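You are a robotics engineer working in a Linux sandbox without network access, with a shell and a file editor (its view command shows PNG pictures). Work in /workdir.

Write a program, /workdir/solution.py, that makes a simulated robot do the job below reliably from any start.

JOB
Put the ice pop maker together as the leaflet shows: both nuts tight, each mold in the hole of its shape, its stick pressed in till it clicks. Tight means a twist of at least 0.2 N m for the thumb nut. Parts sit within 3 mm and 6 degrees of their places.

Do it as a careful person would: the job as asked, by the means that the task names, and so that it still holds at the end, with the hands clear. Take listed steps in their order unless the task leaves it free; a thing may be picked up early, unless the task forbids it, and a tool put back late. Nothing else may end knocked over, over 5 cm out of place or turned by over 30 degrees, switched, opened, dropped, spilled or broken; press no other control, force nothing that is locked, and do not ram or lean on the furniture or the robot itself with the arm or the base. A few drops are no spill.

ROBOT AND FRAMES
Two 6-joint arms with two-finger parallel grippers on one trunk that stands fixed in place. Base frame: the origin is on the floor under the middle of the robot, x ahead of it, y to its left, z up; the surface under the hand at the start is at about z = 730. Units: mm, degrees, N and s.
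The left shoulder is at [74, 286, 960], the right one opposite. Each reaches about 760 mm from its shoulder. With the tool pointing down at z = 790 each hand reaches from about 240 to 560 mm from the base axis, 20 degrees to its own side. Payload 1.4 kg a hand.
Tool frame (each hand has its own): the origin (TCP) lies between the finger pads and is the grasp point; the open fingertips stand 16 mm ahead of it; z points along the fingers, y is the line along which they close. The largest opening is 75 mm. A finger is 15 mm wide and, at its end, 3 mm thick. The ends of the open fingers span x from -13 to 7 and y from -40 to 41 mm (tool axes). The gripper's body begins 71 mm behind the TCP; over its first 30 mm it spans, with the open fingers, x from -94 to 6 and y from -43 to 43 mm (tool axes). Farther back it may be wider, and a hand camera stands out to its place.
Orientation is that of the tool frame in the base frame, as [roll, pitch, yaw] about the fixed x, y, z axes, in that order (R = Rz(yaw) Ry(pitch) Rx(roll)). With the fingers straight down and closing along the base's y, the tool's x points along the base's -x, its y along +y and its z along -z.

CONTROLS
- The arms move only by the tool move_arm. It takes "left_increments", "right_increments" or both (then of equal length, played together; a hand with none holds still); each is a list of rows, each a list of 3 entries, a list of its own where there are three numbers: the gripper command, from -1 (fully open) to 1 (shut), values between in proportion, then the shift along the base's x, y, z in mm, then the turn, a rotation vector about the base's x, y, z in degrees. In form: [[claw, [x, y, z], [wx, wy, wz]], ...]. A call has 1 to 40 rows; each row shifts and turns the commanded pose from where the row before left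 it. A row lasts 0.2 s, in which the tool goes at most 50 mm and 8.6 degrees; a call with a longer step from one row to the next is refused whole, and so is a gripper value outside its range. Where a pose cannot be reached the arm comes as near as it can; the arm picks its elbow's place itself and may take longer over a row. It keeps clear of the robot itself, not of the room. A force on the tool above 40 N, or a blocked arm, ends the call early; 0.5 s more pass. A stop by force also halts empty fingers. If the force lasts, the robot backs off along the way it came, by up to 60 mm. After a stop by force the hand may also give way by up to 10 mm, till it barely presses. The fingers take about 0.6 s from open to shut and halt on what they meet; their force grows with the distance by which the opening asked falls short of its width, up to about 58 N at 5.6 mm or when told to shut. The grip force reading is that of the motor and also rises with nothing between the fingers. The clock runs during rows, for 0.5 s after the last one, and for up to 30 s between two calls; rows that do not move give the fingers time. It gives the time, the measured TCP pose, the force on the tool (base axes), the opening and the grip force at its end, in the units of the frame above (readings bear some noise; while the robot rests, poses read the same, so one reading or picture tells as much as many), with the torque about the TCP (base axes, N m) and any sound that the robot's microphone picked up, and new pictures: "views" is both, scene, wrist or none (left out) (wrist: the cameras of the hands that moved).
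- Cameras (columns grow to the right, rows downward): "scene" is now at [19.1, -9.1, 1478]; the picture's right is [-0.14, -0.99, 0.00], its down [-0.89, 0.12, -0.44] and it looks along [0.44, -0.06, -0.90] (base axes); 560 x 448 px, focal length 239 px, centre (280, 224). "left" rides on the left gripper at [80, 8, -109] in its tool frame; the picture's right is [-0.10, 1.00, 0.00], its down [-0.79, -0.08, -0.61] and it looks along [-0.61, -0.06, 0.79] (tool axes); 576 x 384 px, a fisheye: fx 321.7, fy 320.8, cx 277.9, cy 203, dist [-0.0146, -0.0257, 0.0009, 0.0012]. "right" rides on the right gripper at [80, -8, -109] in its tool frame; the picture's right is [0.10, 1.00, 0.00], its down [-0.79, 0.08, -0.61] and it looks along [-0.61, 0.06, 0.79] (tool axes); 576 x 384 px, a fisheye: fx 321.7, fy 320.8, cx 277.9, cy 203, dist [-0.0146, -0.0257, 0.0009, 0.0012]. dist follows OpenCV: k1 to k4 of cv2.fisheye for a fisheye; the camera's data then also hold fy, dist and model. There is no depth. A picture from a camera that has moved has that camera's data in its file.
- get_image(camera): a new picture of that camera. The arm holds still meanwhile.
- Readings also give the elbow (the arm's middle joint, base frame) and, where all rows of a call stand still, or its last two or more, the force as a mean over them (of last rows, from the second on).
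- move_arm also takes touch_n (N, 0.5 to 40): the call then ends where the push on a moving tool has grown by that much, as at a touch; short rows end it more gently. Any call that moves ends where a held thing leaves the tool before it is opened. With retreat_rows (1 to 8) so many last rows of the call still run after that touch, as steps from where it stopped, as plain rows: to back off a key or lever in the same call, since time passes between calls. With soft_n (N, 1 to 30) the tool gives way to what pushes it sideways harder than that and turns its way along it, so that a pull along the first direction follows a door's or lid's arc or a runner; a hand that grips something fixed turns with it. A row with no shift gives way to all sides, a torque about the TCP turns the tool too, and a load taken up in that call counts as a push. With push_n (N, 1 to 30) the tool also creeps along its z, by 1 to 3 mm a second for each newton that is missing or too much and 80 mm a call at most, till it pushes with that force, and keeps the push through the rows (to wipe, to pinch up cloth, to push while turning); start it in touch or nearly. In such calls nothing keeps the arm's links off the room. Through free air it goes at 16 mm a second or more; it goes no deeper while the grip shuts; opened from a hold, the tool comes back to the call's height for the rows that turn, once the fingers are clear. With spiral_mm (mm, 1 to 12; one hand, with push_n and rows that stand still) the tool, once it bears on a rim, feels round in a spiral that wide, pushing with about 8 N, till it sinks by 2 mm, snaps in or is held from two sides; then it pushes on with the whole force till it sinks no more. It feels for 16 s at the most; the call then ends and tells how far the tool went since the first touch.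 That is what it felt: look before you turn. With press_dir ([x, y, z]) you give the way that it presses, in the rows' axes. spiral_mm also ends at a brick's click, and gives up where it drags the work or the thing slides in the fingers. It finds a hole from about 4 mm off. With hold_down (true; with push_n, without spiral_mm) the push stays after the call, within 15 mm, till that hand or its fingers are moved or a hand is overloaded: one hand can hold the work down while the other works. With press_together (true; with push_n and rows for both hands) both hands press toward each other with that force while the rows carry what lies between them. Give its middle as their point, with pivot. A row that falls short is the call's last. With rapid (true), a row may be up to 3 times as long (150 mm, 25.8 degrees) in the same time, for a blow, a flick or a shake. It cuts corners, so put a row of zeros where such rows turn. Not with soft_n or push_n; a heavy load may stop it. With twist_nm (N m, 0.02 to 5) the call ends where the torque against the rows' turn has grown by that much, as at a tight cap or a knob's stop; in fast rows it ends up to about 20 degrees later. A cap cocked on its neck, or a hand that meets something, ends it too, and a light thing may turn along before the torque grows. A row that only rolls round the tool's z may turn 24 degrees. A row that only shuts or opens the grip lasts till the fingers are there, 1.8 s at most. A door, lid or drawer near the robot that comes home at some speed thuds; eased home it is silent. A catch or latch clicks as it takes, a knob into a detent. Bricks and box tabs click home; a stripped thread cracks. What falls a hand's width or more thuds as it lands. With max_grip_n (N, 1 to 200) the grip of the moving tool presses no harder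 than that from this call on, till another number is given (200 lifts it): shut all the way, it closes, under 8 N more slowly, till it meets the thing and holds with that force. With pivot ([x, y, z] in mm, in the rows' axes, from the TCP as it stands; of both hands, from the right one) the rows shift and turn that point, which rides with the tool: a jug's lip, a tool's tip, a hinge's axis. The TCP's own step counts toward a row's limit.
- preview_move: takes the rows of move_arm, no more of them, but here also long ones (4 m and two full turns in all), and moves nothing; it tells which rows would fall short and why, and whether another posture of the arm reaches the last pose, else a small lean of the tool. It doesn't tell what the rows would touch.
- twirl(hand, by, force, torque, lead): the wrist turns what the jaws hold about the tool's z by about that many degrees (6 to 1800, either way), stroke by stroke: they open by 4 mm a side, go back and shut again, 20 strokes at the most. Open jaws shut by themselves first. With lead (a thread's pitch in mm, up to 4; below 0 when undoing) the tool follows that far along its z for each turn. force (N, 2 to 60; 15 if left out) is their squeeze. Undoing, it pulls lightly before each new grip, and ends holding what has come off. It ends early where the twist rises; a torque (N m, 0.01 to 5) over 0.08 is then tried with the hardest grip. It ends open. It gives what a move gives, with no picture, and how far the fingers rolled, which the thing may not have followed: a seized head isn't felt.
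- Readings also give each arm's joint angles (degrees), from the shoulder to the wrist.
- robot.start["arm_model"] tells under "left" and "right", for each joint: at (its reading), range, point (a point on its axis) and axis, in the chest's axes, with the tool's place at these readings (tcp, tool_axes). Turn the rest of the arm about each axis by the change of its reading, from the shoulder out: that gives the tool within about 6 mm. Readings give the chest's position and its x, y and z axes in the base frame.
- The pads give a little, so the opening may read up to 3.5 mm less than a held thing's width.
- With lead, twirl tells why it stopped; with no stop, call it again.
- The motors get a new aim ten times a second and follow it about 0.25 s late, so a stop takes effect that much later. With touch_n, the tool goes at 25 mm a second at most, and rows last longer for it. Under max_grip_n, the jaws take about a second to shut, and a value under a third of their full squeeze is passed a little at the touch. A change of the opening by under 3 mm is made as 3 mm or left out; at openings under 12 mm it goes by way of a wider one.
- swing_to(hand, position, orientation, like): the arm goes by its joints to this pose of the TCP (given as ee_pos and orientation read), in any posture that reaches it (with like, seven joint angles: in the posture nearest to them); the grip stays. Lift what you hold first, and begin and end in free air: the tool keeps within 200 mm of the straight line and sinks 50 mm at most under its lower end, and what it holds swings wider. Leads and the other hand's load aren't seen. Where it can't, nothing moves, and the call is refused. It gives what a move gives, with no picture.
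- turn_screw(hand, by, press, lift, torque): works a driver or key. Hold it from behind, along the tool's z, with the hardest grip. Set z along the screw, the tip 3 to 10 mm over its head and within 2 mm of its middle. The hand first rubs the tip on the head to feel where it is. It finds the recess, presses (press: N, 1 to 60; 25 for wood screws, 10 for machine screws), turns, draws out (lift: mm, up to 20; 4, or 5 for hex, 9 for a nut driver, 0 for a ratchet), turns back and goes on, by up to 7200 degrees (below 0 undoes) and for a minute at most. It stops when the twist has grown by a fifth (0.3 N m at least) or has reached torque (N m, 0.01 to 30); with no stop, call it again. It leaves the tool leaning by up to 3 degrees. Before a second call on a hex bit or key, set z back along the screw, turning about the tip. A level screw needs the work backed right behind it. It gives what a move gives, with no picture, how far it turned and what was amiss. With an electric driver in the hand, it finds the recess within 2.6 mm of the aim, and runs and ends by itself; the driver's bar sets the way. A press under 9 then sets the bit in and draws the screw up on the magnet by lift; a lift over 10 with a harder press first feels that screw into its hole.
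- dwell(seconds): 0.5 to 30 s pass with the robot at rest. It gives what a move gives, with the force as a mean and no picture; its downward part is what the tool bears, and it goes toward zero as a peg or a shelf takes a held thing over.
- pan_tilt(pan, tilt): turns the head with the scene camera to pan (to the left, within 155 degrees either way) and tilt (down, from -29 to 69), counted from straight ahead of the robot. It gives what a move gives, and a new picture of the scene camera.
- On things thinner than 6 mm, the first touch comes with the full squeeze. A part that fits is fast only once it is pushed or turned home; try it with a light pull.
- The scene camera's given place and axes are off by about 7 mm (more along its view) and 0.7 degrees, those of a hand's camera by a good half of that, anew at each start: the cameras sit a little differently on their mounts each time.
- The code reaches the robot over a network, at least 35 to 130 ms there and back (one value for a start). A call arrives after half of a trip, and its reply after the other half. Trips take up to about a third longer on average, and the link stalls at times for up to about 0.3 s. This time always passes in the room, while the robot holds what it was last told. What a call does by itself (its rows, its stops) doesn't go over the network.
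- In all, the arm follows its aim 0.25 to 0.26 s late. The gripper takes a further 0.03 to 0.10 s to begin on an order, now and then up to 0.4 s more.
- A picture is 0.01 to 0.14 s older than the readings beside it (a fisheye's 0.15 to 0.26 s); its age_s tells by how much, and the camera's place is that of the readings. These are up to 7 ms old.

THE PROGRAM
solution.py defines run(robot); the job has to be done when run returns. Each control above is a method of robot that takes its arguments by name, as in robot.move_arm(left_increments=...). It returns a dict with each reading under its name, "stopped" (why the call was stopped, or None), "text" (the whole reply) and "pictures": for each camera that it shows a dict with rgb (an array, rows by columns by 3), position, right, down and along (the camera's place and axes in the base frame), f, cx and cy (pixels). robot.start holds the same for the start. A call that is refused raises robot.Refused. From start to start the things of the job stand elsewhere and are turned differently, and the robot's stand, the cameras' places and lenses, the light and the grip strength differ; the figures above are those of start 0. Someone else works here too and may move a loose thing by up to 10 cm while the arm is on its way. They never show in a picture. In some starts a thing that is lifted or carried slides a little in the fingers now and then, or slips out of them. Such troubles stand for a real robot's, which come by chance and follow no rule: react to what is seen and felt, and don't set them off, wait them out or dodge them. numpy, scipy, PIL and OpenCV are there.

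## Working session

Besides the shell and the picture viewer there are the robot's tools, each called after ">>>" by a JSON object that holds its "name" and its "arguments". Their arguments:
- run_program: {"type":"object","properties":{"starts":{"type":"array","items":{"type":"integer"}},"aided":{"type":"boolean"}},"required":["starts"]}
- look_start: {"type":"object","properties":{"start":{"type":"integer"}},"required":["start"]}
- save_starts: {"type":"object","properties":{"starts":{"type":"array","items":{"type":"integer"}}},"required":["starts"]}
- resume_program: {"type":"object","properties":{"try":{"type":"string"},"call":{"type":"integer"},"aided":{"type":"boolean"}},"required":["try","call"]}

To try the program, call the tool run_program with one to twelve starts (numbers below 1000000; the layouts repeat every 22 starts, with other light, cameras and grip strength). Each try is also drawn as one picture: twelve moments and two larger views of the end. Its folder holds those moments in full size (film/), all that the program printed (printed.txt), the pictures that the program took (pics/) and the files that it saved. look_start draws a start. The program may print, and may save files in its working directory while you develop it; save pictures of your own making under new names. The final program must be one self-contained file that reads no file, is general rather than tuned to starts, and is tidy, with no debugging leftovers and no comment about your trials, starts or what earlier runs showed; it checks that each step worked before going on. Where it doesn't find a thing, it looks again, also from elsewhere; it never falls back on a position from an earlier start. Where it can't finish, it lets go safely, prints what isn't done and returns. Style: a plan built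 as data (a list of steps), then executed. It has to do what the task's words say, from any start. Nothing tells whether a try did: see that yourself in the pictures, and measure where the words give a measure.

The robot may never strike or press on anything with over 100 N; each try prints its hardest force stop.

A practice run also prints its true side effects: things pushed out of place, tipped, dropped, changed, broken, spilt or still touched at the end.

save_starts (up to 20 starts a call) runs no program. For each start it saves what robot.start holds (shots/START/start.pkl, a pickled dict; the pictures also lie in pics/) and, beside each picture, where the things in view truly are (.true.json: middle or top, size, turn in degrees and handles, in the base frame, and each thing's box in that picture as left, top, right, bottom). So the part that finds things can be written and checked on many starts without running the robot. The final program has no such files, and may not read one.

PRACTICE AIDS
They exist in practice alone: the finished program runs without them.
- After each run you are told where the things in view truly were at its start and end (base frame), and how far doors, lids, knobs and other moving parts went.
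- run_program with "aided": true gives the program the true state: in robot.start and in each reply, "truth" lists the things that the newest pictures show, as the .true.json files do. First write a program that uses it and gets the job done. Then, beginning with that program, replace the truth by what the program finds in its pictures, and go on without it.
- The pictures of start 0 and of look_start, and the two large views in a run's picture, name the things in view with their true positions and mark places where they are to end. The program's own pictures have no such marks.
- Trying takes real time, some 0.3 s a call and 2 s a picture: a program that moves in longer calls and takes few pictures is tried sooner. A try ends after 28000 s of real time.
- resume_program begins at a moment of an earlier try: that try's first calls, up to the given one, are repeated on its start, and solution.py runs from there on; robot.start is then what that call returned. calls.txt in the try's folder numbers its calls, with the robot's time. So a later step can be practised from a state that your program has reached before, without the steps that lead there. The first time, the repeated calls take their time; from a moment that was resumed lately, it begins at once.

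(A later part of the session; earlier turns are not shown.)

```bash
cd /workdir; cat src/i_grasps.py src/j_planner.py
```

```text
# ------------------------------------------------------------------ grasps, and the choice among them

AJAR, STAND_OFF = 9.0, 55.0
BRUSHING = -1.2  # The least room with which things get past each other, for the arms are soft.
STIFFNESS = np.array([1.4, 1.4, 1.4, 0.175, 0.175, 0.175])  # Of the joints, in N m a degree.


def grasp_sites(kind):
    """Where a thing can be pinched: the point, the line of closing, the width there, and a cost."""
    form = kind.split()[0]
    around = [rot(Z, a) @ X for a in range(0, 180, 30)]
    if form in FORMS:
        length, width = FORMS[form][1:3]
        sides = [(axis, length) for axis in around] if form == "round" else [(X, length), (Y, width)]
    if kind == "base":
        return [((end * STUD_X, y, 32), X, 21, abs(y) / 40) for end in (1, -1) for y in (-20, 0, 20)]
    if kind == "rack":
        return [((x + along, -80, 17.5), Y, 22.5, abs(along) / 40) for x in (0, 95) for along in (-20, 0, 20)]
    if kind == "stand":
        return [((0, y, z), X, 12, abs(y) / 30 + (56 - z) / 60) for y in (-17, 0, 17) for z in (56, 36, 12)] + [
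            ((0, 0, z), Y, 56, 0.8 + (58 - z) / 60) for z in (58, 35, 12)]
    if kind == "plate":
        return [((0, 0, z), axis, width, cost + (z - 14) / 4) for z in (14, 16)
                for axis, width, cost in ((Y, 12, 0), (X, 48, 1))]
    if kind == "nut":
        return [((0, 0, z), axis, 25, cost) for z, cost in ((11, 0), (14, 0.6), (7, 1.2)) for axis in around] + [
            ((0, 0, NUT_TOP / 2), Z, NUT_TOP, 1.5)]
    if family(kind) == "mold":
        lip = 88.5 if form == "round" else 87.5  # Fingertips that graze a round collar squeeze the mold out.
        return [((0, 0, z), axis, size - 9.2 * max(1 - z / COLLAR, 0), cost) for axis, size in sides
                for z, cost in ((lip, 0), (lip + 1.5, 0.4), (55, 0.6), (25, 0.8))]
    return ([((0, 0, z), Y, 11, cost) for z, cost in ((82, 0), (91, 0.2), (100, 0.6))] + [((0, 0, 98), X, 21, 1.2)]
            + [((0, 0, z), axis, width, cost + (40 - z) / 40) for z in (2, 10, 24, 40)
               for axis, width, cost in ((Y, 3, 0.4), (X, 10, 0.6))]
            + [((0, 0, CAP + 2), axis, size + 4, 1.0) for axis, size in sides[::3 if form == "round" else 1]])


def backed(poses, distance):
    """Tool poses drawn back along the fingers."""
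    return poses @ pose(at=-distance * Z)


class Grasps:
    """Poses of the tool in a thing's frame, with the width between the fingers and a cost for each."""

    def __init__(self, poses, widths, costs):
        self.poses, self.widths, self.costs = poses, np.asarray(widths, float), np.asarray(costs, float)

    def __getitem__(self, which):
        return Grasps(self.poses[which], self.widths[which], self.costs[which])


@functools.lru_cache(maxsize=None)
def grasps_of(kind):
    poses, widths, costs = [], [], []
    for point, axis, width, cost in grasp_sites(kind):
        for side, lean in itertools.product((1, -1), range(0, 360, 15)):
            along = rot(axis, lean) @ (X if axis[2] else -Z)
            R = np.c_[np.cross(side * axis, along), side * axis, along]
            poses.append(pose(R, point - R @ PAD))
            widths.append(width)
            costs.append(cost)
    every, thing = Grasps(np.array(poses), widths, costs), [(SHAPES[kind], np.eye(4))]
    every = every[hand_room(every.poses, every.widths + 4, thing) > 0.9]
    for distance in (8, 18, 30, 45):
        every = every[hand_room(backed(every.poses, distance), every.widths + AJAR + 5, thing) > 1.5]
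    for astray in (2.5, 4.5):
        rooms = [hand_room(every.poses @ pose(at=astray * way), every.widths + 4, thing)
                 for way in rot(Y, (-90, -45, 0, 45, 90)) @ Z]
        every.costs += 0.6 * (np.min(rooms, 0) < 0.5)
    return every


def sharing(kind, T, width):
    """The room that each grasp of a thing has beside a hand that holds it with its tool at T."""
    every = grasps_of(kind)
    holder = [(shape, T @ local) for shape, local, _ in hand_pieces(width + AJAR)]
    room = hand_room(every.poses, every.widths + AJAR, holder)
    for distance in (20, STAND_OFF):
        i = np.flatnonzero(room > 2)
        if len(i):
            leaving = [(shape, backed(T, distance) @ local) for shape, local, _ in hand_pieces(width + AJAR)]
            room[i] = np.min([room[i], hand_room(backed(every.poses[i], distance), every.widths[i] + AJAR, holder),
                              hand_room(every.poses[i], every.widths[i], leaving)], 0)
    return room


def hardship(space, stages, openings):
    """The cost of each of some ways of the tool, given as its poses at each stage; infinite if it is barred."""
    slack = np.min([space.arm.solve(poses)[1] for poses in stages], 0)
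    room = np.where(slack > 4, ROOMY, BRUSHING)
    for poses in stages:
        i = np.flatnonzero(room > BRUSHING)
        if len(i):
            room[i] = np.minimum(room[i], space.room(poses[i], openings[i]))
    costs = 2 * ramp(slack, 18, 4) ** 2 + 0.3 * ramp(slack, 45, 10) + 4 * ramp(room, 6, 1) ** 2
    return np.where(room > BRUSHING, costs + 6 * ramp(room, 1, BRUSHING), np.inf)


def straining(hand, aims, force):
    """The joint angles to aim at for the fingertips, blocked at some poses, to push with a force."""
    q = joints(hand, aims)[0]
    T, points, axes = links(hand, q)
    return q + np.cross(axes, apply(T, FINGERTIP)[..., None, :] - points) @ force / 1000 / STIFFNESS


def yielding(hand, poses, force):
    """The cost of pushing with a force at each of some poses, by how far the joints give; infinite if too far."""
    strained = straining(hand, poses, force)
    return np.where(joints(hand, links(hand, strained)[0])[1] > 3, norm(strained - joints(hand, poses)[0]) / 15, np.inf)


def best_of(costs, poses, count):
    """The cheapest few of some grasps that are not much alike."""
    costs, chosen = costs.copy(), []
    while len(chosen) < count and np.isfinite(costs.min()):
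        chosen.append(costs.argmin())
        costs[norm((poses - poses[chosen[-1]])[:, :3].reshape(-1, 12) / np.tile((1, 1, 1, 50), 3)) < 0.6] += 0.7
        costs[chosen[-1]] = np.inf
    return chosen
# ------------------------------------------------------------------ planning a part's way

# A hand's hold on a part: the tool's pose in the part's frame, the width between the fingers, its cost, the
# shifts by which the part leaves its place, and the tool's pose and opening before the fingers shut, if askew.
Hold = collections.namedtuple("Hold", "hand T width cost exit askew", defaults=[None, None])
# Where a part goes with a hold: to its "seat", onto a "shelf" to be taken anew, "over" to the other hand,
# or along the table by a "nudge".
Leg = collections.namedtuple("Leg", "cost hold to T next", defaults=[None])
# A part's seat: the thing that has it, the part's poses there, the heights over them at which the part has to
# get past a rim (each with its play), the tool's greatest angle from the upright, the hands that may do it,
# and the force that it takes.
Seat = collections.namedtuple("Seat", "parent poses gates lean hands force", defaults=[HANDS, 0])
REGRASP, HARD, DEAR = 3.0, 8.0, 12.0  # Costs.
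PUSHING = 6.0  # The opening with which the fingertips push.
ASKEW = np.array([2, 4, 2, 22, 8, 22, 8.0])
RESTS = {"stick": (104, 116), "mold": (0, 83, 180), "stand": (0, 90), "nut": (0, 90, 180), "plate": (0,)}


def along(shifts, step):
    """Shifts at most a step apart along a way from zero through the given shifts."""
    corners = np.vstack([np.zeros(3), shifts])
    return np.vstack([np.linspace(a, b, 1 + max(1, math.ceil(norm(b - a) / step)))[1:]
                      for a, b in zip(corners, corners[1:])])


@contextlib.contextmanager
def imagined(bodies, by):
    """Has some things lie shifted for a while."""
    poses = [body.T for body in bodies]
    for body in bodies:
        body.T = shifted(body.T, by)
    try:
        yield
    finally:
        for body, T in zip(bodies, poses):
            body.T = T


def cheapest(*legs):
    return min(filter(None, legs), key=lambda leg: leg.cost, default=None)


class Planner:
    """Finds the holds by which a part gets from where it is to a seat; whim varies the choice."""

    def __init__(self, world, body, whim=0.0, without=()):
        every = grasps_of(body.kind)
        self.every = Grasps(every.poses, every.widths, every.costs + whim * CHANCE.random(len(every.costs)))
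        self.world, self.body, self.whim, self.sharing = world, body, whim, {}
        self.spaces = {hand: Space(world, hand, [body, *without], alone=True) for hand in HANDS}

    def free(self, poses):
        return self.spaces["left"].piece_room(self.body.shape, poses)

    def exits(self):
        """Ways by which the part gets clear of what is around it, with their costs; straight up comes first."""
        T, nut = self.body.T, self.body.kind == "nut"
        heights, up = np.arange(5, 125, 5.0), T[:3, 2] if 0.85 < T[2, 2] < 0.97 and not nut else Z
        room = self.free(shifted(T, heights[:, None] * up))
        socketed = T[:3, 2] @ up > 0.97 and room[0] < (BRUSHING if nut else 2.5)
        if socketed or room.min() > BRUSHING:
            clear = np.flatnonzero((np.minimum.accumulate(room[::-1])[::-1] >= min(room.max(), 12) - 2) & (heights > 20))
            yield (0 if socketed else 2 * ramp(room[1:].min(), 7, 0)), [heights[clear[0] if len(clear) else -1] * up]
        if not socketed:
            yield from self.detours()

    def detours(self):
        """The shortest free ways, on a lattice of shifts, by which the part gets out to various sides and up."""
        across, lifts = np.arange(-154, 155, 7.0), np.array([-7, -3, 1, 5, 8, 11, 14, 18, 24, 31, 38, 45, 52, 59.0])
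        shifts, arm = block(across, across, lifts), self.body.arm
        room, start = self.free(shifted(self.body.T, shifts)), norm(shifts).argmin()
        if arm:
            i = np.flatnonzero(room > min(BRUSHING, room[start]) - 1)
            room[i] = np.minimum(room[i], self.spaces[arm.hand].room(shifted(arm.T, shifts[i])))
        pairs = cKDTree(block(*map(range, map(len, (across, across, lifts))))).query_pairs(1.8, output_type="ndarray")
        pairs = pairs[room[pairs].min(1) > min(BRUSHING, room[start] - 0.3)]
        toil = 1 + 2.5 * ramp(room, 5, -1) + 2.5 * ramp(room, 12, 2) * (room < shifts[:, 2] - 2) + 25 * ramp(room, 0.5, -2)
        lengths = norm(shifts[pairs[:, 0]] - shifts[pairs[:, 1]]) * toil[pairs].mean(1)
        graph = coo_matrix((lengths / 150, pairs.T), (len(shifts),) * 2)
        costs, before = dijkstra(graph, False, start, return_predecessors=True)
        costs[(shifts[:, 2] < lifts[-1]) | (room < 6)] = np.inf
        while costs.min() < 10:
            way = [costs.argmin()]
            while way[-1] != start:
                way.append(before[way[-1]])
            yield costs.min(), list(shifts[way[::-1]])
            costs[norm(shifts - shifts[way[0]]) < 20 + 0.3 * norm(shifts[way[0], :2])] = np.inf

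    def takings(self, hand, grasps, openings, exits):
        """The cost of taking the part with each of some grasps, and the way out that goes with it."""
        space, poses = self.spaces[hand], self.body.T @ grasps.poses
        reaching = hardship(space, [backed(poses, distance) for distance in (0, 15, 32, STAND_OFF)], openings)
        i, costs = np.flatnonzero(np.isfinite(reaching)), np.full((len(exits), len(poses)), np.inf)
        for k, (cost, way) in enumerate(exits if len(i) else ()):
            leaving = hardship(space, [shifted(poses[i], by) for by in along(way, 22)], grasps.widths[i])
            costs[k, i] = cost + np.maximum(reaching[i], leaving) + grasps.costs[i] + 0.4 * (1 + poses[i, 2, 2])
        return costs.min(0), [exits[k][1] for k in costs.argmin(0)]

    def askew(self, index, changes):
        """Grasps that are shifted and turned about the pads, and opened wider, by shares of ASKEW."""
        every, changes = self.every[index], changes * ASKEW
        R = Rotation.from_rotvec(changes[:, 3:6], degrees=True).as_matrix()
        poses = every.poses @ pose(R, PAD + changes[:, :3] - R @ PAD)
        openings = np.minimum(every.widths + 13 + changes[:, 6], FULL_OPEN)
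        return Grasps(poses, every.widths, every.costs + 1 + norm(changes[:, 3:6:2]) / 15), openings

    def squeezes(self, hand, exits):
        """Holds for a cramped place: the fingers come in askew, and turn the part as they shut."""
        space, body = self.spaces[hand], self.body
        itself = [(body.shape, np.eye(4))]
        index = np.repeat(np.flatnonzero(space.arm.solve(body.T @ self.every.poses)[1] > -12), 12)
        changes = CHANCE.uniform(-1, 1, (len(index), 7))
        for kept, scale in ((120, 0.5), (60, 0.4), (40, 0.3), (30, 0.25), (20, 0.2), (20, 0.12), (12, 0.08), (12, 0)):
            if not len(index):
                return []
            grasps, openings = self.askew(index, changes)
            room = np.minimum(space.arm.solve(body.T @ grasps.poses)[1] - 3, 5)
            for distance in (0, 18, STAND_OFF):
                i = np.flatnonzero(room > -12)
                if len(i):
                    poses = backed(grasps.poses[i], distance)
                    room[i] = np.min([room[i], hand_room(poses, openings[i], itself) - 1,
                                      space.room(body.T @ poses, openings[i])], 0)
            best = np.argsort(grasps.costs / 2 - room)
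            best = best[np.sort(np.unique(index[best], return_index=True)[1])][:kept]
            best = np.repeat(best[room[best] > (-12 if scale else BRUSHING)], 16 if scale else 1)
            steps = CHANCE.normal(size=(len(best), 7)) * scale * (np.arange(len(best)) % 16 > 0)[:, None]
            index, changes = index[best], np.clip(changes[best] + steps, -1, 1)
        if not len(index):
            return []
        grasps, openings = self.askew(index, changes)
        costs, ways = self.takings(hand, grasps, openings, exits)
        square = self.every[index]
        return [Hold(hand, square.poses[i], square.widths[i], costs[i], ways[i], (grasps.poses[i], openings[i]))
                for i in best_of(costs, grasps.poses, 6)]

    def seatings(self, hand, grasps, seat):
        """The cost of seating the part with each of some grasps, and the best of the seat's poses for each."""
        poses = (seat.parent.T @ seat.poses)[:, None] @ grasps.poses
        lean = np.arccos((-poses[..., 2, 2]).clip(-1, 1)) / RAD
        costs, which = np.full(lean.shape, np.inf), np.nonzero((lean < seat.lean) & (hand in seat.hands))
        if len(which[0]):
            poses = poses[which]
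            stages = [poses, backed(poses, 20), backed(poses, 45)]
            stages += [shifted(poses, by) for by in along([(seat.gates[0][0] + 15) * Z], 30)]
            openings = grasps.widths[which[1]] + AJAR
            costs[which] = hardship(self.spaces[hand], stages, openings) + (lean[which] / 45) ** 2
            costs[which] += yielding(hand, poses, -seat.force * Z) if seat.force else 0
        return costs.min(0) + grasps.costs, seat.poses[costs.argmin(0)]

    def holds(self, hand, costs, count, exits=None):
        every = self.every
        return [Hold(hand, every.poses[i], every.widths[i], costs[i], exits and exits[i])
                for i in best_of(costs, every.poses, count)]

    def first_holds(self, exits, seat=None):
        """The best holds for taking the part, and the best of those that suit the seat as well."""
        holds, every = [], self.every
        if not exits:
            return holds
        for hand in HANDS:
            costs, ways = self.takings(hand, every, every.widths + AJAR, exits)
            holds += self.holds(hand, costs, 10, ways)
            i = np.flatnonzero(np.isfinite(costs))
            if seat and len(i):
                both = costs[i] + self.seatings(hand, every[i], seat)[0]
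                holds += [Hold(hand, every.poses[k], every.widths[k], costs[k], ways[k])
                          for k in i[best_of(both, every.poses[i], 1)]]
        if min([hold.cost for hold in holds] + [9]) > exits[0][0] + 2.5:
            holds += [hold for hand in HANDS for hold in self.squeezes(hand, exits)]
        return holds

    def crowding(self, hold):
        """The cost of each grasp while another hand has this hold."""
        key = hold.T.tobytes()
        if key not in self.sharing:
            room = sharing(self.body.kind, hold.T, hold.width)
            self.sharing[key] = np.where(room > 3, 3 * ramp(room, 16, 3) ** 2, np.inf)
        return self.sharing[key]

    def meeting(self, giver, taker):
        """A pose of the part in the air at which two hands can both hold it."""
        R, near = Rotation.random(5000, CHANCE).as_matrix(), max(self.world.table[0, 0] + 60, 310)
        spots = CHANCE.uniform((near, -130, 880), (max(near + 90, 470), 130, 1060), (len(R), 3))
        poses = pose(R, spots - R @ self.body.shape.centre)
        slack = np.min([self.world.arms[hold.hand].solve(backed(poses @ hold.T, distance))[1]
                        for hold in (giver, taker) for distance in (0, STAND_OFF)], 0)
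        order = np.argsort(poses[:, 2, 3] / 100 + 3 * ramp(slack, 30, 8) + 99 * (slack < 8))[:60]
        poses = poses[order[slack[order] > 8]]
        for hold, distance in itertools.product((giver, taker), (0, STAND_OFF)):
            if len(poses):
                load = (self.body.shape, invert(hold.T)) if distance == 0 else None
                poses = poses[self.spaces[hold.hand].room(backed(poses @ hold.T, distance), hold.width + 20, load) > 20]
        for T in poses[:12]:
            arms = [self.world.arms[hold.hand] for hold in (giver, taker)]
            space = Space(self.world, taker.hand, self.world.bodies, alone=True)
            space.add_arm(arms[0], T @ giver.T, giver.width + AJAR)
            ends = np.array([backed(T @ taker.T, distance) for distance in (0, STAND_OFF)])
            balls = [arm.balls(arm.solve(T @ hold.T)[0]) for arm, hold in zip(arms, (giver, taker))]
            if space.room(ends, taker.width + AJAR).min() > 2 and cdist(*balls).min() > 2 * ARM_BALL + 25:
                return T
        return None

    @functools.lru_cache(maxsize=4)
    def shelves(self, leans):
        """Poses at which the part can rest free on the table, a board or the rack; without leans, as it is held."""
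        world, shape = self.world, self.body.shape
        rack, board, plate = (world.one(kind) for kind in ("rack", "board", "plate"))
        areas = [(rack.T, (-150, 150), (200, 500), 0), (board.T, (-120, -115), (120, 115), BOARD_TOP),
                 (rack.T, (-120, -110), (120, 110), BOARD_TOP)]
        if shape.radius < 20:
            areas += [(rack.T, (-95, -5), (95, 110), RACK_TOP)]
            areas += [(plate.T, (x - 15, -4), (x + 15, 4), PLATE_TOP) for x in (-70, 70) if plate]
        spots = np.vstack([apply(T, CHANCE.uniform((*low, z), (*high, z), (300, 3))) for T, low, high, z in areas])
        spots = spots[(cdist(spots, apply(rack.T, RACK_HOLES)).min(1) > 16) & (spots[:, 0] > world.table[0, 0] + 40)]
        R = self.body.T[:3, :3]
        if leans:
            R = rot(Y, CHANCE.choice(leans, len(spots))) @ rot(Z, 90 * CHANCE.integers(4, size=len(spots)))
        R = rot(Z, CHANCE.uniform(0, 360, len(spots))) @ R
        poses = pose(R, spots - (R @ shape.centre) * (1, 1, 0) - (R[:, 2] @ shape.corners.T).min(1)[:, None] * Z)
        poses = poses[self.free(shifted(poses, 15 * Z)) > 13.5]
        return poses[(self.free(shifted(poses, 30 * Z)) > 25) & (self.free(shifted(poses, 90 * Z)) > 25)]

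    def shelf(self, *holds, leans=(0,)):
        """A pose at which the part can be put down with one hold and taken up with the next."""
        poses, costs = self.shelves(leans), 0
        for hold in holds:
            if len(poses):
                tools = poses @ hold.T
                stages = [tools, backed(tools, 25), backed(tools, STAND_OFF), shifted(tools, 40 * Z)]
                own = hardship(self.spaces[hold.hand], stages, np.full(len(poses), hold.width + 20))
                poses, costs = poses[np.isfinite(own)], (costs + own)[np.isfinite(own)]
        return poses[costs.argmin()] if len(poses) else None

    def resting_place(self, hold):
        """A pose at which the part can be put down with a hold: upright if it may be, else as it may lie."""
        rests = RESTS[family(self.body.kind)]
        places = (self.shelf(hold, leans=leans) for leans in (rests[:1], rests, ()))
        return next((T for T in places if T is not None), None)

    def chains(self, firsts, seat):
        """Orders of holds that may lead to the seat: cost, holds, and how each passes to the next."""
        every, stands = self.every, family(self.body.kind) in ("mold", "nut")
        floor = Shape("wood", [slab(900, 900, -50, 0)], step=900)
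        seating = {hand: self.seatings(hand, every, seat)[0] for hand in HANDS}
        lasts = [hold for hand in HANDS for hold in self.holds(hand, seating[hand], 8)]
        for first in firsts:
            taker = OTHER[first.hand]
            for last in self.holds(taker, seating[taker] + self.crowding(first), 4):
                yield first.cost + REGRASP + last.cost, (first, last), "over"
            upright = stands and hand_room(first.T[None], first.width + AJAR, [(floor, np.eye(4))])[0] > 1.5
            for last in lasts:
                if upright:
                    yield first.cost + REGRASP - 0.5 + last.cost, (first, last), "shelf"
                if last.hand == first.hand:
                    for middle in self.holds(taker, every.costs + self.crowding(first) + self.crowding(last), 2):
                        yield first.cost + 2 * REGRASP + middle.cost + last.cost, (first, middle, last), "over"

    def held(self):
        arm = self.body.arm
        return Hold(arm.hand, invert(self.body.grip), arm.opening, 0.0, None)

    def way_out(self):
        """The best shifts by which the part, as it is held, gets clear of what is around it; None if there are none."""
        hold, least, best = self.held(), np.inf, None
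        for cost, way in itertools.islice(self.exits(), 10):
            poses = shifted(self.body.T @ hold.T, along(way, 15))
            cost += hardship(self.spaces[hold.hand], poses[:, None], np.array([hold.width]))[0]
            if cost < least:
                least, best = cost, way
            if least < 1:
                break
        return best

    def leg(self, seat):
        """The next leg of the part's way to the seat, from where it lies or with the hold that it is in."""
        if self.body.arm:
            return self.best_leg([self.held()], seat)
        exits = self.exits()
        tried = list(itertools.islice(exits, 1))
        leg = self.best_leg(self.first_holds(tried, seat), seat)
        if not leg or leg.hold.cost > 7:
            firsts = self.first_holds(tried + list(itertools.islice(exits, 10)), seat)
            leg = cheapest(leg, self.best_leg(firsts, seat)) or self.aside(firsts)
        if not leg or leg.hold.cost > 9:
            leg = cheapest(leg, self.nudge())
        return leg

    def least_cost(self):
        """What it costs to take the part at all."""
        exits, costs = self.exits(), [np.inf]
        for count in (1, 10):
            if min(costs) > 6:
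                costs += [hold.cost for hold in self.first_holds(list(itertools.islice(exits, count)))]
        return min(costs)

    def aside(self, firsts):
        """A leg that only takes the part out of a cramped place, to where it lies more in the open."""
        for hold in sorted(firsts, key=lambda hold: hold.cost)[:3]:
            T = self.resting_place(hold)
            if T is not None:
                return Leg(hold.cost + DEAR, hold, "shelf", T)
        return None

    def prospect(self, by):
        """What it would cost to take the part straight up, if it lay shifted by so much."""
        with imagined([self.body], by):
            costs = [self.takings(hand, self.every, self.every.widths + AJAR, [(0, [45 * Z])])[0].min() for hand in HANDS]
            return min(*costs, DEAR) + 6 * ramp(self.free(shifted(self.body.T, along([90 * Z], 15))).min(), 3, -3)

    def pushes(self, by, count=4000):
        """For each hand that can, the best pose from which its fingertips push the part along by so much."""
        body, way = self.body, unit(by)
        points, normals, _ = body.shape.skin(400)
        points, middle = apply(body.T, points), apply(body.T, points.mean(0))
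        aside = abs((points - middle) @ np.cross(Z, way))
        rear = np.flatnonzero((normals @ body.T[:3, :3].T @ way < -0.6) & (points[:, 2] < middle[2] + 4) & (aside < 15))
        if len(rear):
            i, R = CHANCE.choice(rear, count), Rotation.random(count, CHANCE).as_matrix()
            R = np.where(R[:, 2:, 2:] > 0, R * (-1, 1, -1), R)
            poses = pose(R, points[i] - CHANCE.uniform(7, 13, (count, 1)) * way - R @ FINGERTIP)
            for hand, space in self.spaces.items():
                k = np.flatnonzero(np.minimum(space.arm.solve(poses)[1], space.arm.solve(shifted(poses, by))[1]) > 4)
                for stage in (poses, backed(poses, 15), backed(poses, 35)):
                    k = k[hand_room(stage[k], PUSHING, [(body.shape, body.T)]) > 2.5] if len(k) else k
                if len(k):
                    stages = [poses[k], *(shifted(poses[k], step) for step in along([by + 5 * way], 20))]
                    stages += [backed(end, distance) for end in (stages[0], stages[-1]) for distance in (20, STAND_OFF)]
                    costs = hardship(space, stages, np.full(len(k), PUSHING)) + aside[i[k]] / 5
                    if np.isfinite(costs.min()):
                        yield Hold(hand, invert(body.T) @ poses[k[costs.argmin()]], PUSHING, costs.min(), [by + 5 * way])

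    def nudge(self):
        """A leg that pushes a part, which no hand can take, along the table to a better place."""
        goals, edge = [], self.world.table[0, 0] + 10 + self.body.shape.radius
        least = min(BRUSHING, self.free(shifted(self.body.T, 2 * Z)[None])[0] - 0.3)
        for way, length in itertools.product(rot(Z, range(0, 360, 15)) @ X, (25, 50, 80)):
            steps = along([length * way], 8)
            safe = way[0] > -0.01 or self.body.centre[0] + length * way[0] > edge
            if safe and self.free(shifted(self.body.T, steps + 2 * Z)).min() > least:
                goals.append((self.prospect(length * way) + length / 60 + self.whim * CHANCE.random(), length * way))
        legs = (Leg(DEAR - 2 + cost + hold.cost, hold, "nudge", None)
                for cost, by in sorted(goals, key=lambda goal: goal[0]) for hold in self.pushes(by))
        return cheapest(*itertools.islice(legs, 6))

    def best_leg(self, firsts, seat):
        cost, leg = np.inf, None
        for hand in seat.hands:
            own = [hold for hold in firsts if hold.hand == hand]
            if own:
                grasps = Grasps(np.array([hold.T for hold in own]), *zip(*(hold[2:4] for hold in own)))
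                costs, poses = self.seatings(hand, grasps, seat)
                if costs.min() < cost:
                    cost = costs.min()
                    leg = Leg(cost, own[costs.argmin()], "seat", poses[costs.argmin()])
        if not firsts or cost < min(hold.cost for hold in firsts) + REGRASP:
            return leg
        for total, holds, how in sorted(self.chains(firsts, seat), key=lambda chain: chain[0])[:40]:
            if total > cost:
                break
            stations = [(self.meeting if how == "over" else self.shelf)(*pair) for pair in zip(holds, holds[1:])]
            if all(T is not None for T in stations):
                return Leg(total, holds[0], how, stations[0], holds[1])
        return leg
```

```bash
cd /workdir; cat src/b_things.py; cat dev/t93.py; cat dev/bad.sh; cat dev/xall.py; cat dev/hooks.py
```

```text
# ------------------------------------------------------------------ the things and the robot

TABLE = 730.0
FORMS = {"round": ("red", 40, 40, 20), "square": ("yellow", 36, 36, 8), "flat": ("green", 48, 26, 8)}
HOLES = [(form, side * np.array([x, 43.0, 0])) for form, x in (("round", 66), ("square", 0), ("flat", -66))
         for side in (1, -1)]
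STUD_X, SOCKET_FLOOR, SOCKET_TOP, STAND_TOP, STUD_TOP, PLATE_TOP = 118.0, 20.0, 35.0, 71.0, 88.0, 5.0
COLLAR, MOLD_TOP, PLUG, CAP, STICK_TOP, NUT_TOP = 72.2, 89.0, 55.4, 62.4, 108.0, 18.5
BOARD_TOP, RACK_TOP = 8.0, 71.4
RACK_HOLES = [np.array([x, y, RACK_TOP]) for x in (-75, 0, 75) for y in (15, 90)]


def section(form, grown, z, centre=(0, 0)):
    length, width, radius = FORMS[form][1:]
    return ring(length + 2 * grown, width + 2 * grown, radius + grown, z, centre)


def loft(form, *levels):
    return np.vstack([section(form, grown, z) for grown, z in levels])


def mold_shape(form):
    solids = [loft(form, (-4.6, 0), (0, COLLAR)), loft(form, (0, COLLAR), (0, MOLD_TOP)),
              loft(form, (4, COLLAR), (4, COLLAR + 2.7))]
    return Shape(FORMS[form][0], solids, rims=[section(form, -2.1, MOLD_TOP)])


def stick_shape(form):
    outline = [(7.6, CAP + 4)] + [(2.8 + 7.8 * math.cos(a), 99.9 + 7.8 * math.sin(a))
                                  for a in np.linspace(0, math.pi / 2, 5)]
    handle = np.vstack([block((-x, x), (-5.5, 5.5), (z,)) for x, z in outline])
    plug = loft(form, (-4.7, PLUG), (-3, PLUG + 2.5), (-3, CAP))
    return Shape(FORMS[form][0], [slab(10, 3, 0, PLUG), plug, loft(form, (2, CAP), (2, CAP + 4)), handle])


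def plate_shape():
    return Shape("white", [slab(272, 154, 0, PLATE_TOP, 12), slab(47, 11, PLATE_TOP, 22.5)],
                 rims=[ring(6.8, 6.8, 3.4, PLATE_TOP, (x, 0)) for x in (STUD_X, -STUD_X)],
                 holes=[section(form, 0.5, PLATE_TOP, at) for form, at in HOLES], step=4)


def base_shape():
    body = [ring(280 - 2 * inset, 160 - 2 * inset, max(7 - inset, 0.5), z)
            for inset, low in ((0, 9), (1.2, 4.5), (4.5, 1.2), (9, 0)) for z in (low, 22.5 - low)]
    sockets = [(x, 0) for x in (STUD_X, -STUD_X)]
    return Shape("sky", [np.vstack(body)] + [slab(21, 65, 22.5, SOCKET_TOP, 0, at) for at in sockets],
                 rims=[ring(14, 58, 0, SOCKET_TOP, at) for at in sockets])


def rack_shape():
    solids = [slab(288.5, 269, 0, BOARD_TOP), block((-110, 110), (-20, 125), (RACK_TOP - 4.5, RACK_TOP))]
    solids += [block((102 * end, 110 * end), (-20, 125), (BOARD_TOP, RACK_TOP - 4.5)) for end in (1, -1)]
    solids += [slab(66.8, 22.5, BOARD_TOP, 20.4, 0, (x, -80)) for x in (0, 95)]
    return Shape("wood", solids, rims=[ring(14.6, 14.6, 7.3, RACK_TOP, at) for at in RACK_HOLES], step=5)


SHAPES = {
    "base": base_shape(),
    "plate": plate_shape(),
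    "rack": rack_shape(),
    "board": Shape("wood", [slab(288.5, 278.5, 0, BOARD_TOP)]
                   + [slab(10, 120, BOARD_TOP, 20, 0, (x, 65)) for x in (100, -100)], step=5),
    "leaflet": Shape("white", [np.vstack([block((0, 4), (-210, 210), (2,)), block((157, 161), (-210, 210), (260,))])],
                     step=10),
    "platform": Shape("dark", [block((-80, 162), (-432, 432), (794, 859))], step=10,
                      fitted=lambda points: (points[:, 0] > 161) & (abs(points[:, 1]) < 400)),
    "stand": Shape("white", [slab(12.1, 56, 0, STAND_TOP), slab(5, 5, STAND_TOP, STUD_TOP, 2.5)]),
    "nut": Shape("blue", [slab(25, 25, 0, NUT_TOP, 12.5)]),
    **{form + " mold": mold_shape(form) for form in FORMS},
    **{form + " stick": stick_shape(form) for form in FORMS},
}
FIXTURES = ("leaflet", "platform")
PARTS = [kind for kind in SHAPES if kind not in ("base", "rack", "board", "plate", *FIXTURES)]
SHAPES["assembly"] = Shape("white", [slab(272, 154, 22, 96, 12), slab(184, 130, 96, 158, 12)], step=8)


def finger_shape(side):
    """A finger in the tool's frame, its pad in the plane y = 0."""
    levels = [block(xs, (side * inner, side * outer), (z,)) for z, xs, inner, outer in (
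        (15.5, (-4.5, 5.8), 0, 2.6), (12.5, (-8.5, 5.9), 0, 3.3), (-7.6, (-23, 5.1), 0, 7.2),
        (-33, (-53.2, 7), 3.1, 14.8), (-47, (-85, 7.5), 4, 21), (-66, (-94, 8), 4, 23))]
    return Shape("dark", [np.vstack(pair) for pair in zip(levels, levels[1:])], step=1.5)


ARM_BALL, UPPER_BALLS = 44.0, 10
FINGERS = {side: finger_shape(side) for side in (1, -1)}
PALM = Shape("dark", [block((-94, 6), (-44, 44), (-84, -58)), block((-94, -74), (-20, 20), (-106, -84)),
                      slab(60, 60, -170, -84, 30, (-44, 0))], step=8)
CAMERA = Shape("dark", [block((62, 96), (-25, 25), (-134, -99)), block((-20, 62), (-16, 16), (-128, -108))], step=8)
MAST = Shape("dark", [slab(80, 80, 860, 1500, 40, (-26, 0))], step=50)


def arm_balls(hand, q):
    """The centres of balls that fill an arm, each of radius ARM_BALL."""
    _, points, axes = links(hand, q)
    foot, shoulder, elbow, bend, wrist, _ = np.moveaxis(points, -2, 0)
    along = unit(bend - elbow)
    knuckle = elbow + 58 * np.cross(along, axes[..., 1, :]) + 14 * along
    spans = ((foot - 60 * Z, shoulder, 2), (shoulder, elbow, 8), (elbow, knuckle, 2), (knuckle, bend, 8),
             (bend, wrist, 3), (wrist, wrist + 45 * SIDE[hand] * axes[..., 4, :], 2))
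    return np.concatenate([np.linspace(a, b, count, axis=-2) for a, b, count in spans], -2)
from vw import *
def first(run):
    f=open(folder(run)+'/log.pkl','rb');L={}
    for _ in range(8):
        n,name,k,o=pickle.load(f);L[n]=o
    w=World(L[0]);n=[n for n in L if n and 'scene' in L[n]['pictures']][0]
    for k in range(1,n+1): w.read(L[k])
    return w,w.picture('scene',decoded(L[n]['pictures']['scene'])),L
if __name__=='__main__':
    w,p,L=first(sys.argv[1]);print([ (t['name'],t['centre']) for t in L[0]['truth'][:4]])
    j=object.__new__(Job);j.world=w;j.overview=lambda:p;j.robot=type('R',(),dict(n=0))
    fit=w.fit
    def f2(*a,**k): print([(b.kind,b.T[:3,3].round()) for b in w.bodies]);ims.append(overlay(w,p,4,(40,130,520,340)));fit(*a,**k)
    ims=[];w.fit=f2;j.find_furniture();print([brief(b) for b in w.bodies],w.scene)
    ims.append(overlay(w,p,4,(40,130,520,340)))
    f=Finder(w,[p],w.bodies[2:]);f.tune('rack');r=f.sheets[0].layers[...,0]
    ims[0]=np.dstack([cv2.resize(((r+1)*127).astype(np.uint8)[130:340,40:520],None,fx=4,fy=4)]*3)
    cv2.imwrite('/workdir/v/a.png',np.vstack(ims))
#!/bin/bash
# bad.sh RUN_startK : blocks of out.txt with trouble
grep -v ' low \[' /workdir/runs/$1/out.txt | grep -v 'insert t\|feel_for\|pinch ->' | sed 's/ z\[[^]]*\] x\[[^]]*\]//' | cut -c1-170 | awk '/^== /{if(bad)printf "%s", blk; blk=""; bad=0} {blk=blk $0 "\n"} /attempt [0-9]|recovering|thud|Traceback/{bad=1} END{if(bad)printf "%s", blk}'
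@guarded
def run(robot):
    carry_on(Job(_Robot(robot)))
# ---- development hooks (not part of the final program)
import pickle as _pickle, time as _time, io as _io, os as _os, traceback as _tb
np.set_printoptions(precision=2,suppress=True,linewidth=170)
_NAMED={**{'S:'+k:v for k,v in SHAPES.items()}}
class _P(_pickle.Pickler):
    def persistent_id(s,o):
        if isinstance(o,type) and globals().get(o.__name__) is o and o.__module__==World.__module__: return 'C:'+o.__name__
        if isinstance(o,Shape): return [k for k,v in _NAMED.items() if v is o][0]
        if isinstance(o,_Robot): return 'R'
    def reducer_override(s,o):
        t=type(o)
        if globals().get(t.__name__) is t and t.__module__==World.__module__ and not isinstance(o,(Shape,tuple)):
            return object.__new__,(t,),o.__dict__
        return NotImplemented
class _U(_pickle.Unpickler):
    def persistent_load(s,k): return None if k=='R' else globals()[k[2:]] if k[0]=='C' else _NAMED[k]
def _dump(o,f):
    d=o.__dict__.get('done') if isinstance(o,Job) else None
    if d: o.done=[PLAN.index(x) for x in d]
    _P(open(f,'wb')).dump(o)
    if d: o.done=d
def _load(f):
    o=_U(open(f,'rb')).load()
    if isinstance(o,Job): o.done=[PLAN[i] for i in o.done]
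    for w in (o,getattr(o,'world',0),o[0] if isinstance(o,tuple) else 0):
        for b in getattr(w,'bodies',()): b.__dict__.setdefault('clicked',False);b.__dict__.setdefault('goal',None)
    return o
class _Robot:
    def __init__(s,r,n=0):
        s.r=r;s.start=r.start;s.Refused=r.Refused;s.n=n;s.f=open('log.pkl','wb');s.put('start',{},r.start);s.t=0
    def put(s,name,k,o):
        o=dict(o);o['pictures']={c:dict(p,rgb=cv2.imencode('.png',p['rgb'])[1]) for c,p in (o.get('pictures') or {}).items()}
        _pickle.dump((s.n,name,k,o),s.f);s.f.flush()
    def __getattr__(s,name):
        def f(**k):
            o=getattr(s.r,name)(**k);s.n+=1;s.put(name,k,o);s.t=o.get('time',s.t)
            if o.get('stopped'): print(f'  [{s.n}] stopped:',o['stopped'])
            if o.get('heard'): print(f'  [{s.n}] heard:',o['heard'],[o.get(h+'_wrist_force') for h in HANDS if h+'_increments' in k])
            for key in o:
                if 'out of reach' in key: print(f'  [{s.n}]',key,o[key])
            return o
        return f
def brief(b): return f'{b.kind} {b.centre.round(1)} z{b.T[:3,2].round(2)} x{b.T[:3,0].round(2)} sup {b.support:.2f}/{b.evidence:.0f}'
def overlay(w,c,sc=1.5,crop=None):
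    im=cv2.resize(c.rgb[...,::-1].clip(0,255).astype(np.uint8),None,fx=sc,fy=sc,interpolation=cv2.INTER_CUBIC)
    for b in w.bodies:
        e=Edges(c,b.shape,b.T,[(o.shape,o.T) for o in w.bodies if o is not b])
        for u,k in zip((c.pixels(apply(b.T,b.shape.points[e.index]))+.5)*sc-.5,e.by_colour): cv2.circle(im,tuple((u*16).astype(int).tolist()),14,(255,0,255) if k else (0,0,0),-1,cv2.LINE_AA,4)
    if crop is not None: im=im[int(crop[1]*sc):int(crop[3]*sc),int(crop[0]*sc):int(crop[2]*sc)]
    return im[::-1,::-1].copy() if c.name!='scene' else im
_look=Rig.look
def _look2(self,hand,wary=False):
    _os.makedirs('w',exist_ok=True)
    pic=self.snap(hand);_dump((self.world,{}),f'w/{self.robot.n}_before.pkl')
    self.snap=lambda h:pic
    try: r=_look(self,hand,wary)
    finally: del self.snap
    _dump(self.world,f'w/{self.robot.n}.pkl')
    low=[f'{b.kind} {b.support:.2f}/{b.evidence:.0f}{"?" if b.doubted else ""}' for b in self.world.bodies if b.doubted or b.support<.35 and b.evidence>(25 if b.kind in PARTS else 150)]
    if low: print(f'  [{self.robot.n}] low',low)
    return r
Rig.look=_look2
def _tilt(T): return round(math.degrees(math.acos(np.clip(-T[2,2],-1,1))))
def _trace(cls,name,before=None,after=None):
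    f=getattr(cls,name)
    def g(s,*a,**k):
        if before: print(f'  [{s.robot.n}] {name}',before(s,*a,**k))
        r=f(s,*a,**k)
        if after: print(f'  [{s.robot.n}] {name} ->',after(s,r,*a,**k))
        return r
    setattr(cls,name,g)
def _hold(b,h): return f'{b.kind} at {b.centre.round()} {h.hand} w{h.width:.0f} z{apply(h.T,PAD)[2]:.0f} t{_tilt(b.T@h.T)} c{h.cost:.1f}{" askew" if h.askew else ""} exit {h.exit and np.round(h.exit[-1])}'
_trace(Job,'pinch',lambda s,b,h:_hold(b,h),lambda s,r,b,h:f'opening {s.arms[h.hand].opening}')
_trace(Job,'take',None,lambda s,r,b,h:f'sup {b.support:.2f}/{b.evidence:.0f} off plan {np.concatenate(gap(invert(h.T),b.grip)).round(1)}')
_trace(Job,'hand_over',lambda s,b,l:apply(l.T,b.shape.centre).round(),lambda s,r,b,l:f'sup {b.support:.2f}/{b.evidence:.0f} off plan {np.concatenate(gap(invert(l.next.T),b.grip)).round(1)}')
_trace(Job,'put_down',lambda s,b,T:f'{b.kind} {T[:3,3].round()} {T[:3,2].round(1)}',lambda s,r,b,T:brief(b))
_trace(Job,'insert',lambda s,b,seat,T:f't{_tilt(seat.parent.T@T@invert(b.grip))}',lambda s,r,b,seat,T:np.round(misfit(b,seat),1))
_trace(Job,'set_in',None,lambda s,r,b,seat,T:f'{np.round(misfit(b,seat),1)} sup {b.support:.2f}/{b.evidence:.0f}')
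_trace(Job,'feel_for',None,lambda s,r,b,z:f'{b.centre[2]-z:.1f} {s.reply[b.arm.hand+"_wrist_force"]}')
_trace(Job,'drive',None,lambda s,r,b,h,w,d,f:f'{b.kind} depth {d:.0f} force {r} clicked {b.clicked}')
_trace(Job,'nudge',lambda s,b,h:_hold(b,h))
_trace(Job,'lay_aside',lambda s,b:brief(b))
_trace(Job,'find_again',lambda s,b:brief(b))
_trace(Job,'adopt',None,lambda s,r,*a:brief(r)+(f' bore {r.bore:.1f}' if r.kind=='nut' else ''))
_trace(Job,'drag',lambda s,b,k,by,*a:by,lambda s,r,b,*a:brief(b))
_trace(Job,'pressing',None,lambda s,r,b,si,f:f'{r[0]} t{_tilt(b.T@r[1])} w{r[2]}')
_trace(Job,'press_home',None,lambda s,r,b,seat:f'{np.round(misfit(b,seat),1)}')
_trace(Job,'tighten',lambda s,h,st,p:f'sweep {len(p)}',lambda s,r,*a:r)
_attempt=Job.attempt
def _attempt2(s,step,count):
    checkpoint(s,f'{describe(step)} #{count}');r=_attempt(s,step,count)
    if not r: s.fails=s.__dict__.get('fails',0)+1
    if s.__dict__.get('fails',0)>MAXFAILS: raise RuntimeError('too many failures')
    return r
Job.attempt=_attempt2
MAXFAILS=14
def carry_on(job,stop=99):
    left=job.execute([s for s in PLAN if s.stage<=stop])
    if left: job.finish()
    checkpoint(job,'end');say('left',[describe(s) for s in left][:3],'fails',job.__dict__.get('fails',0),'t',job.robot.t)
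def checkpoint(job,tag=''):
    _os.makedirs('w',exist_ok=True);_dump(job,f'w/job{job.robot.n}.pkl');print(f'== [{job.robot.n}] t={job.robot.t} cpu={_time.process_time():.0f} {tag}')
def resumed(robot,folder,n):
    job=_load(f'/workdir/runs/{folder}/w/job{n}.pkl');job.robot=_Robot(robot,n);return job
def rep(job,h,tag=''):
    o=job.reply;a=job.arms[h];s,r=gap(a.reading,job.aims[h])
    print(f'[{job.robot.n}]',tag,h,'T',a.T[:3,3],'lag',s,r,'F',o[h+'_wrist_force'],o[h+'_torque'],'w',o[h+'_gripper_width'],o[h+'_grip_force'])
import sys as _sys
def quiet():
    _sys.stdout=open('out.txt','w',buffering=1)
def say(*a): print(*a);print(*a,file=_sys.__stdout__ if False else _OUT)
_OUT=_sys.stdout
def guarded(f):
    def run(robot):
        global _OUT
        _OUT=_sys.stdout;quiet()
        try: f(robot)
        except Exception: print(_tb.format_exc());say(_tb.format_exc()[-200:])
        finally: _sys.stdout=_OUT
    return run
def _loud(name):
    f=getattr(Job,name)
    def g(s,*a,**k):
        try: return f(s,*a,**k)
        except Failure: raise
        except Exception: print(_tb.format_exc());raise
    setattr(Job,name,g)
for _n in 'survey draw_near stand_up place screw plug put_back inspect withdraw lay_aside review'.split(): _loud(_n)
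_wo=Planner.way_out
def _wo2(s):
    r=_wo(s);print('  [0] way_out',r and (len(r),np.round(r[-1])));return r
Planner.way_out=_wo2
_trace(Job,'study',lambda s,b,p:brief(b))
```

```bash
cd /workdir; cat src/f_space.py; cat dev/ed.py; cat dev/vw.py | head -40; ls runs | wc -l; du -sh runs
```

```text
# ------------------------------------------------------------------ room to move

ROOMY = 30.0


def distances(shape, points, within):
    """The least distance from a shape for each row of points."""
    return shape.distance(points.reshape(-1, 3), within).reshape(len(points), -1).min(1)


def separation(a, b, relative):
    """The distance of shape a, at each of its poses in b's frame, from shape b; ROOMY at most."""
    return np.concatenate([np.minimum(distances(b, apply(batch, a.probes), ROOMY),
                                      distances(a, apply(invert(batch), b.probes), ROOMY))
                           for batch in np.array_split(relative, 1 + len(relative) // 300)])


def hand_pieces(opening):
    """The pieces of a hand: shape, pose in the tool's frame, and the extra room that each is given."""
    fingers = [(FINGERS[side], pose(at=np.multiply.outer(opening, Y) * side / 2), 0) for side in (1, -1)]
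    return fingers + [(PALM, np.eye(4), 3), (CAMERA, np.eye(4), 3)]


def hand_room(poses, openings, things):
    """The room between a hand at each of some poses and some shapes, each with its pose."""
    return np.min([separation(piece, shape, invert(T) @ poses @ local) - extra
                   for piece, local, extra in hand_pieces(openings) for shape, T in things], 0)


class Space:
    """What stands in the way of one arm. The other arm counts unless it is to make way."""

    def __init__(self, world, hand, without=(), alone=False):
        self.arm, self.balls, self.floor = world.arms[hand], np.zeros((0, 3)), world.floor
        self.things = [(MAST, np.eye(4))] + [
            (body.shape, body.T) for body in world.bodies
            if body not in without and body.arm is not self.arm and not (alone and body.arm)]
        if not alone:
            other = world.arms[OTHER[hand]]
            self.add_arm(other, other.T, other.opening)

    def add_arm(self, arm, T, opening):
        self.things += [(shape, T @ local) for shape, local, _ in hand_pieces(opening)]
        self.balls = arm.balls(arm.solve(T)[0])
        return self

    def near(self, centres, radius):
        """The things that balls of that radius may come near, each with the indices of those balls."""
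        for shape, T in self.things:
            local = (centres - T[:3, 3]) @ T[:3, :3]
            which = np.flatnonzero(norm(local - local.clip(shape.low, shape.high)) < radius + ROOMY)
            if len(which):
                yield shape, T, which, local[which]

    def piece_room(self, piece, poses):
        """The room that a shape has at each of some poses."""
        room = np.minimum((poses[:, 2, :3] @ piece.probes.T).min(1) + poses[:, 2, 3] - self.floor, ROOMY)
        for shape, T, which, _ in self.near(apply(poses, piece.centre), piece.radius):
            room[which] = np.minimum(room[which], separation(piece, shape, invert(T) @ poses[which]))
        return room

    def room(self, poses, opening=None, load=None):
        """The room that the arm has with its tool at each of some poses. load is a shape and its grip."""
        arm, poses = self.arm, np.asarray(poses)
        pieces = hand_pieces(arm.opening if opening is None else opening) + ([(*load, 0)] if load else [])
        q = arm.solve(poses)[0]
        balls, close = arm.balls(q), np.flatnonzero(poses[:, 0, 3] < 330)
        others = np.concatenate([balls[:, :UPPER_BALLS], np.tile(self.balls, (len(poses), 1, 1))], 1)
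        room = np.full(len(poses), ROOMY)
        for piece, local, extra in pieces:
            own = poses @ local
            to_arms = distances(piece, apply(invert(own), others), ARM_BALL + ROOMY) - ARM_BALL
            room = np.minimum(room, np.minimum(self.piece_room(piece, own) - extra, to_arms))
            if len(close):  # The arm's controller keeps clear of the platform by the readings, not by the truth.
                own = (links(arm.hand, q)[0] @ local)[close]
                room[close] = np.minimum(room[close], separation(piece, SHAPES["platform"], own) - 2 - extra)
        moving = balls[:, 4:]
        centres, ball_room = moving.reshape(-1, 3), moving[..., 2].ravel() - self.floor
        for shape, _, which, local in self.near(centres, ARM_BALL):
            ball_room[which] = np.minimum(ball_room[which], shape.distance(local, ARM_BALL + ROOMY))
        if len(self.balls):
            ball_room = np.minimum(ball_room, cdist(centres, self.balls).min(1) - ARM_BALL)
        return np.minimum(room, ball_room.reshape(len(poses), -1).min(1) - ARM_BALL)

    def way(self, corners, load, wanted):
        """Whether the arm is free on straight lines between joint angles; near the ends it needs less room."""
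        q = np.vstack([corners[:1]] + [np.linspace(a, b, 2 + int(strides(self.arm.hand, a, b) * 2.5))[1:]
                                       for a, b in zip(corners, corners[1:])])
        poses = self.arm.nearly(q)
        room = self.room(poses, load=load)
        gone = np.r_[0, np.cumsum(norm(np.diff(poses[:, :3, 3], axis=0)))]
        needed = np.minimum(np.minimum(room[0] - 1.5 + 0.1 * gone, room[-1] - 1.5 + 0.1 * (gone[-1] - gone)), wanted)
        return (room >= needed).all()

    def route(self, T, wanted=20):
        """Joint angles through which the tool gets to T without touching anything, or None."""
        arm = self.arm
        load = arm.load and (arm.load.shape, arm.load.grip)
        goal = arm.solve(T)[0]
        if self.way(np.array([arm.q, goal]), load, wanted):
            return [arm.q, goal]
        count, routes = 200, []
        ends = np.array([arm.T, T])
        rise = CHANCE.uniform(0, 1, (count, 1)) * np.maximum(1030 - ends[:, 2, 3], 90)
        back = CHANCE.uniform(0, 1, (count, 2, 1)) ** 2 * 120 * ends[:, :3, 2]
        aside = CHANCE.normal(size=(count, 2, 3)) * CHANCE.choice((0, 0, 45), (count, 2, 1)) * (1, 1, 0)
        vias, slack = arm.solve(pose(ends[:, :3, :3], ends[:, :3, 3] + rise[..., None] * Z - back + aside))
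        for k, (first, second) in enumerate(vias):
            if slack[k].min() > 0:
                routes.append([arm.q, first, second, goal])
            middle = (arm.q + goal) / 2 + CHANCE.normal(size=6) * (25, 25, 25, 30, 25, 15) * CHANCE.uniform(0.2, 1.2)
            if arm.solve(arm.nearly(middle))[1] > 3 and (abs(arm.solve(arm.nearly(middle))[0] - middle) < 1).all():
                routes += [[arm.q, middle, goal]] + [[arm.q, first, middle, second, goal]] * int(slack[k].min() > 0)
        routes.sort(key=lambda route: sum(strides(arm.hand, a, b) for a, b in zip(route, route[1:])))
        inner = np.vstack([route[1:-1] for route in routes])
        rooms = np.split(self.room(arm.nearly(inner), load=load), np.cumsum([len(route) - 2 for route in routes]))
        for route, room in zip(routes, rooms):
            if room.min() >= wanted and self.way(np.array(route), load, wanted):
                return route
        return self.route(T, wanted / 2) if wanted > 6 else None


def strides(hand, a, b):
    """How many rows of a call the way between two sets of joint angles takes at an easy pace."""
    poses = links(hand, np.linspace(a, b, 5))[0]
    cosines = ((poses[1:, :3, :3] * poses[:-1, :3, :3]).sum((1, 2)) - 1) / 2
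    return max(norm(np.diff(poses[:, :3, 3], axis=0)).max() / 9, np.arccos(cosines.clip(-1, 1)).max() / RAD / 1.8)
def sub(p,a,b,n=1):
    p='/workdir/src/'+p+'.py' if '/' not in p else p
    s=open(p).read();assert s.count(a)>=1,(p,a);open(p,'w').write(s.replace(a,b) if n==0 else s.replace(a,b,n))
def cut(p,a,b,new):
    p='/workdir/src/'+p+'.py' if '/' not in p else p
    s=open(p).read();i=s.index(a);j=s.index(b,i) if b else len(s);open(p,'w').write(s[:i]+new+s[j:])
exec(open("/workdir/dev/lib.py").read())
import os
exec(compile(open('/workdir/dev/hooks.py').read(),'hooks','exec'))
load,dump=_load,_dump
def oldlog(run):
    L=pickle.load(open(f'/workdir/runs/{run}/log.pkl','rb'))
    for i in range(1,len(L)):
        for k,v in L[i-1][2].items():
            if k!='pictures': L[i][2].setdefault(k,v)
    return [l[2] for l in L]
def folder(run): return sorted(glob.glob(f'/workdir/runs/{run}'))[-1]
def log(run):
    f=open(folder(run)+'/log.pkl','rb');L={}
    while True:
        try: n,name,k,o=pickle.load(f)
        except Exception: return L
        L[n]=dict(o,name=name,args=k)
def decoded(p): return dict(p,rgb=cv2.imdecode(p['rgb'],1))
def seen(run,n,L=None,before=False):
    L=L or log(run);w=load(f'{folder(run)}/w/{n}_before.pkl')[0] if before else load(f'{folder(run)}/w/{n}.pkl')
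    return w,[w.picture(h,decoded(p)) for h,p in L[n]['pictures'].items()]
__all__=[k for k in globals() if k[:2]!='__']
101
7.9G	runs
```

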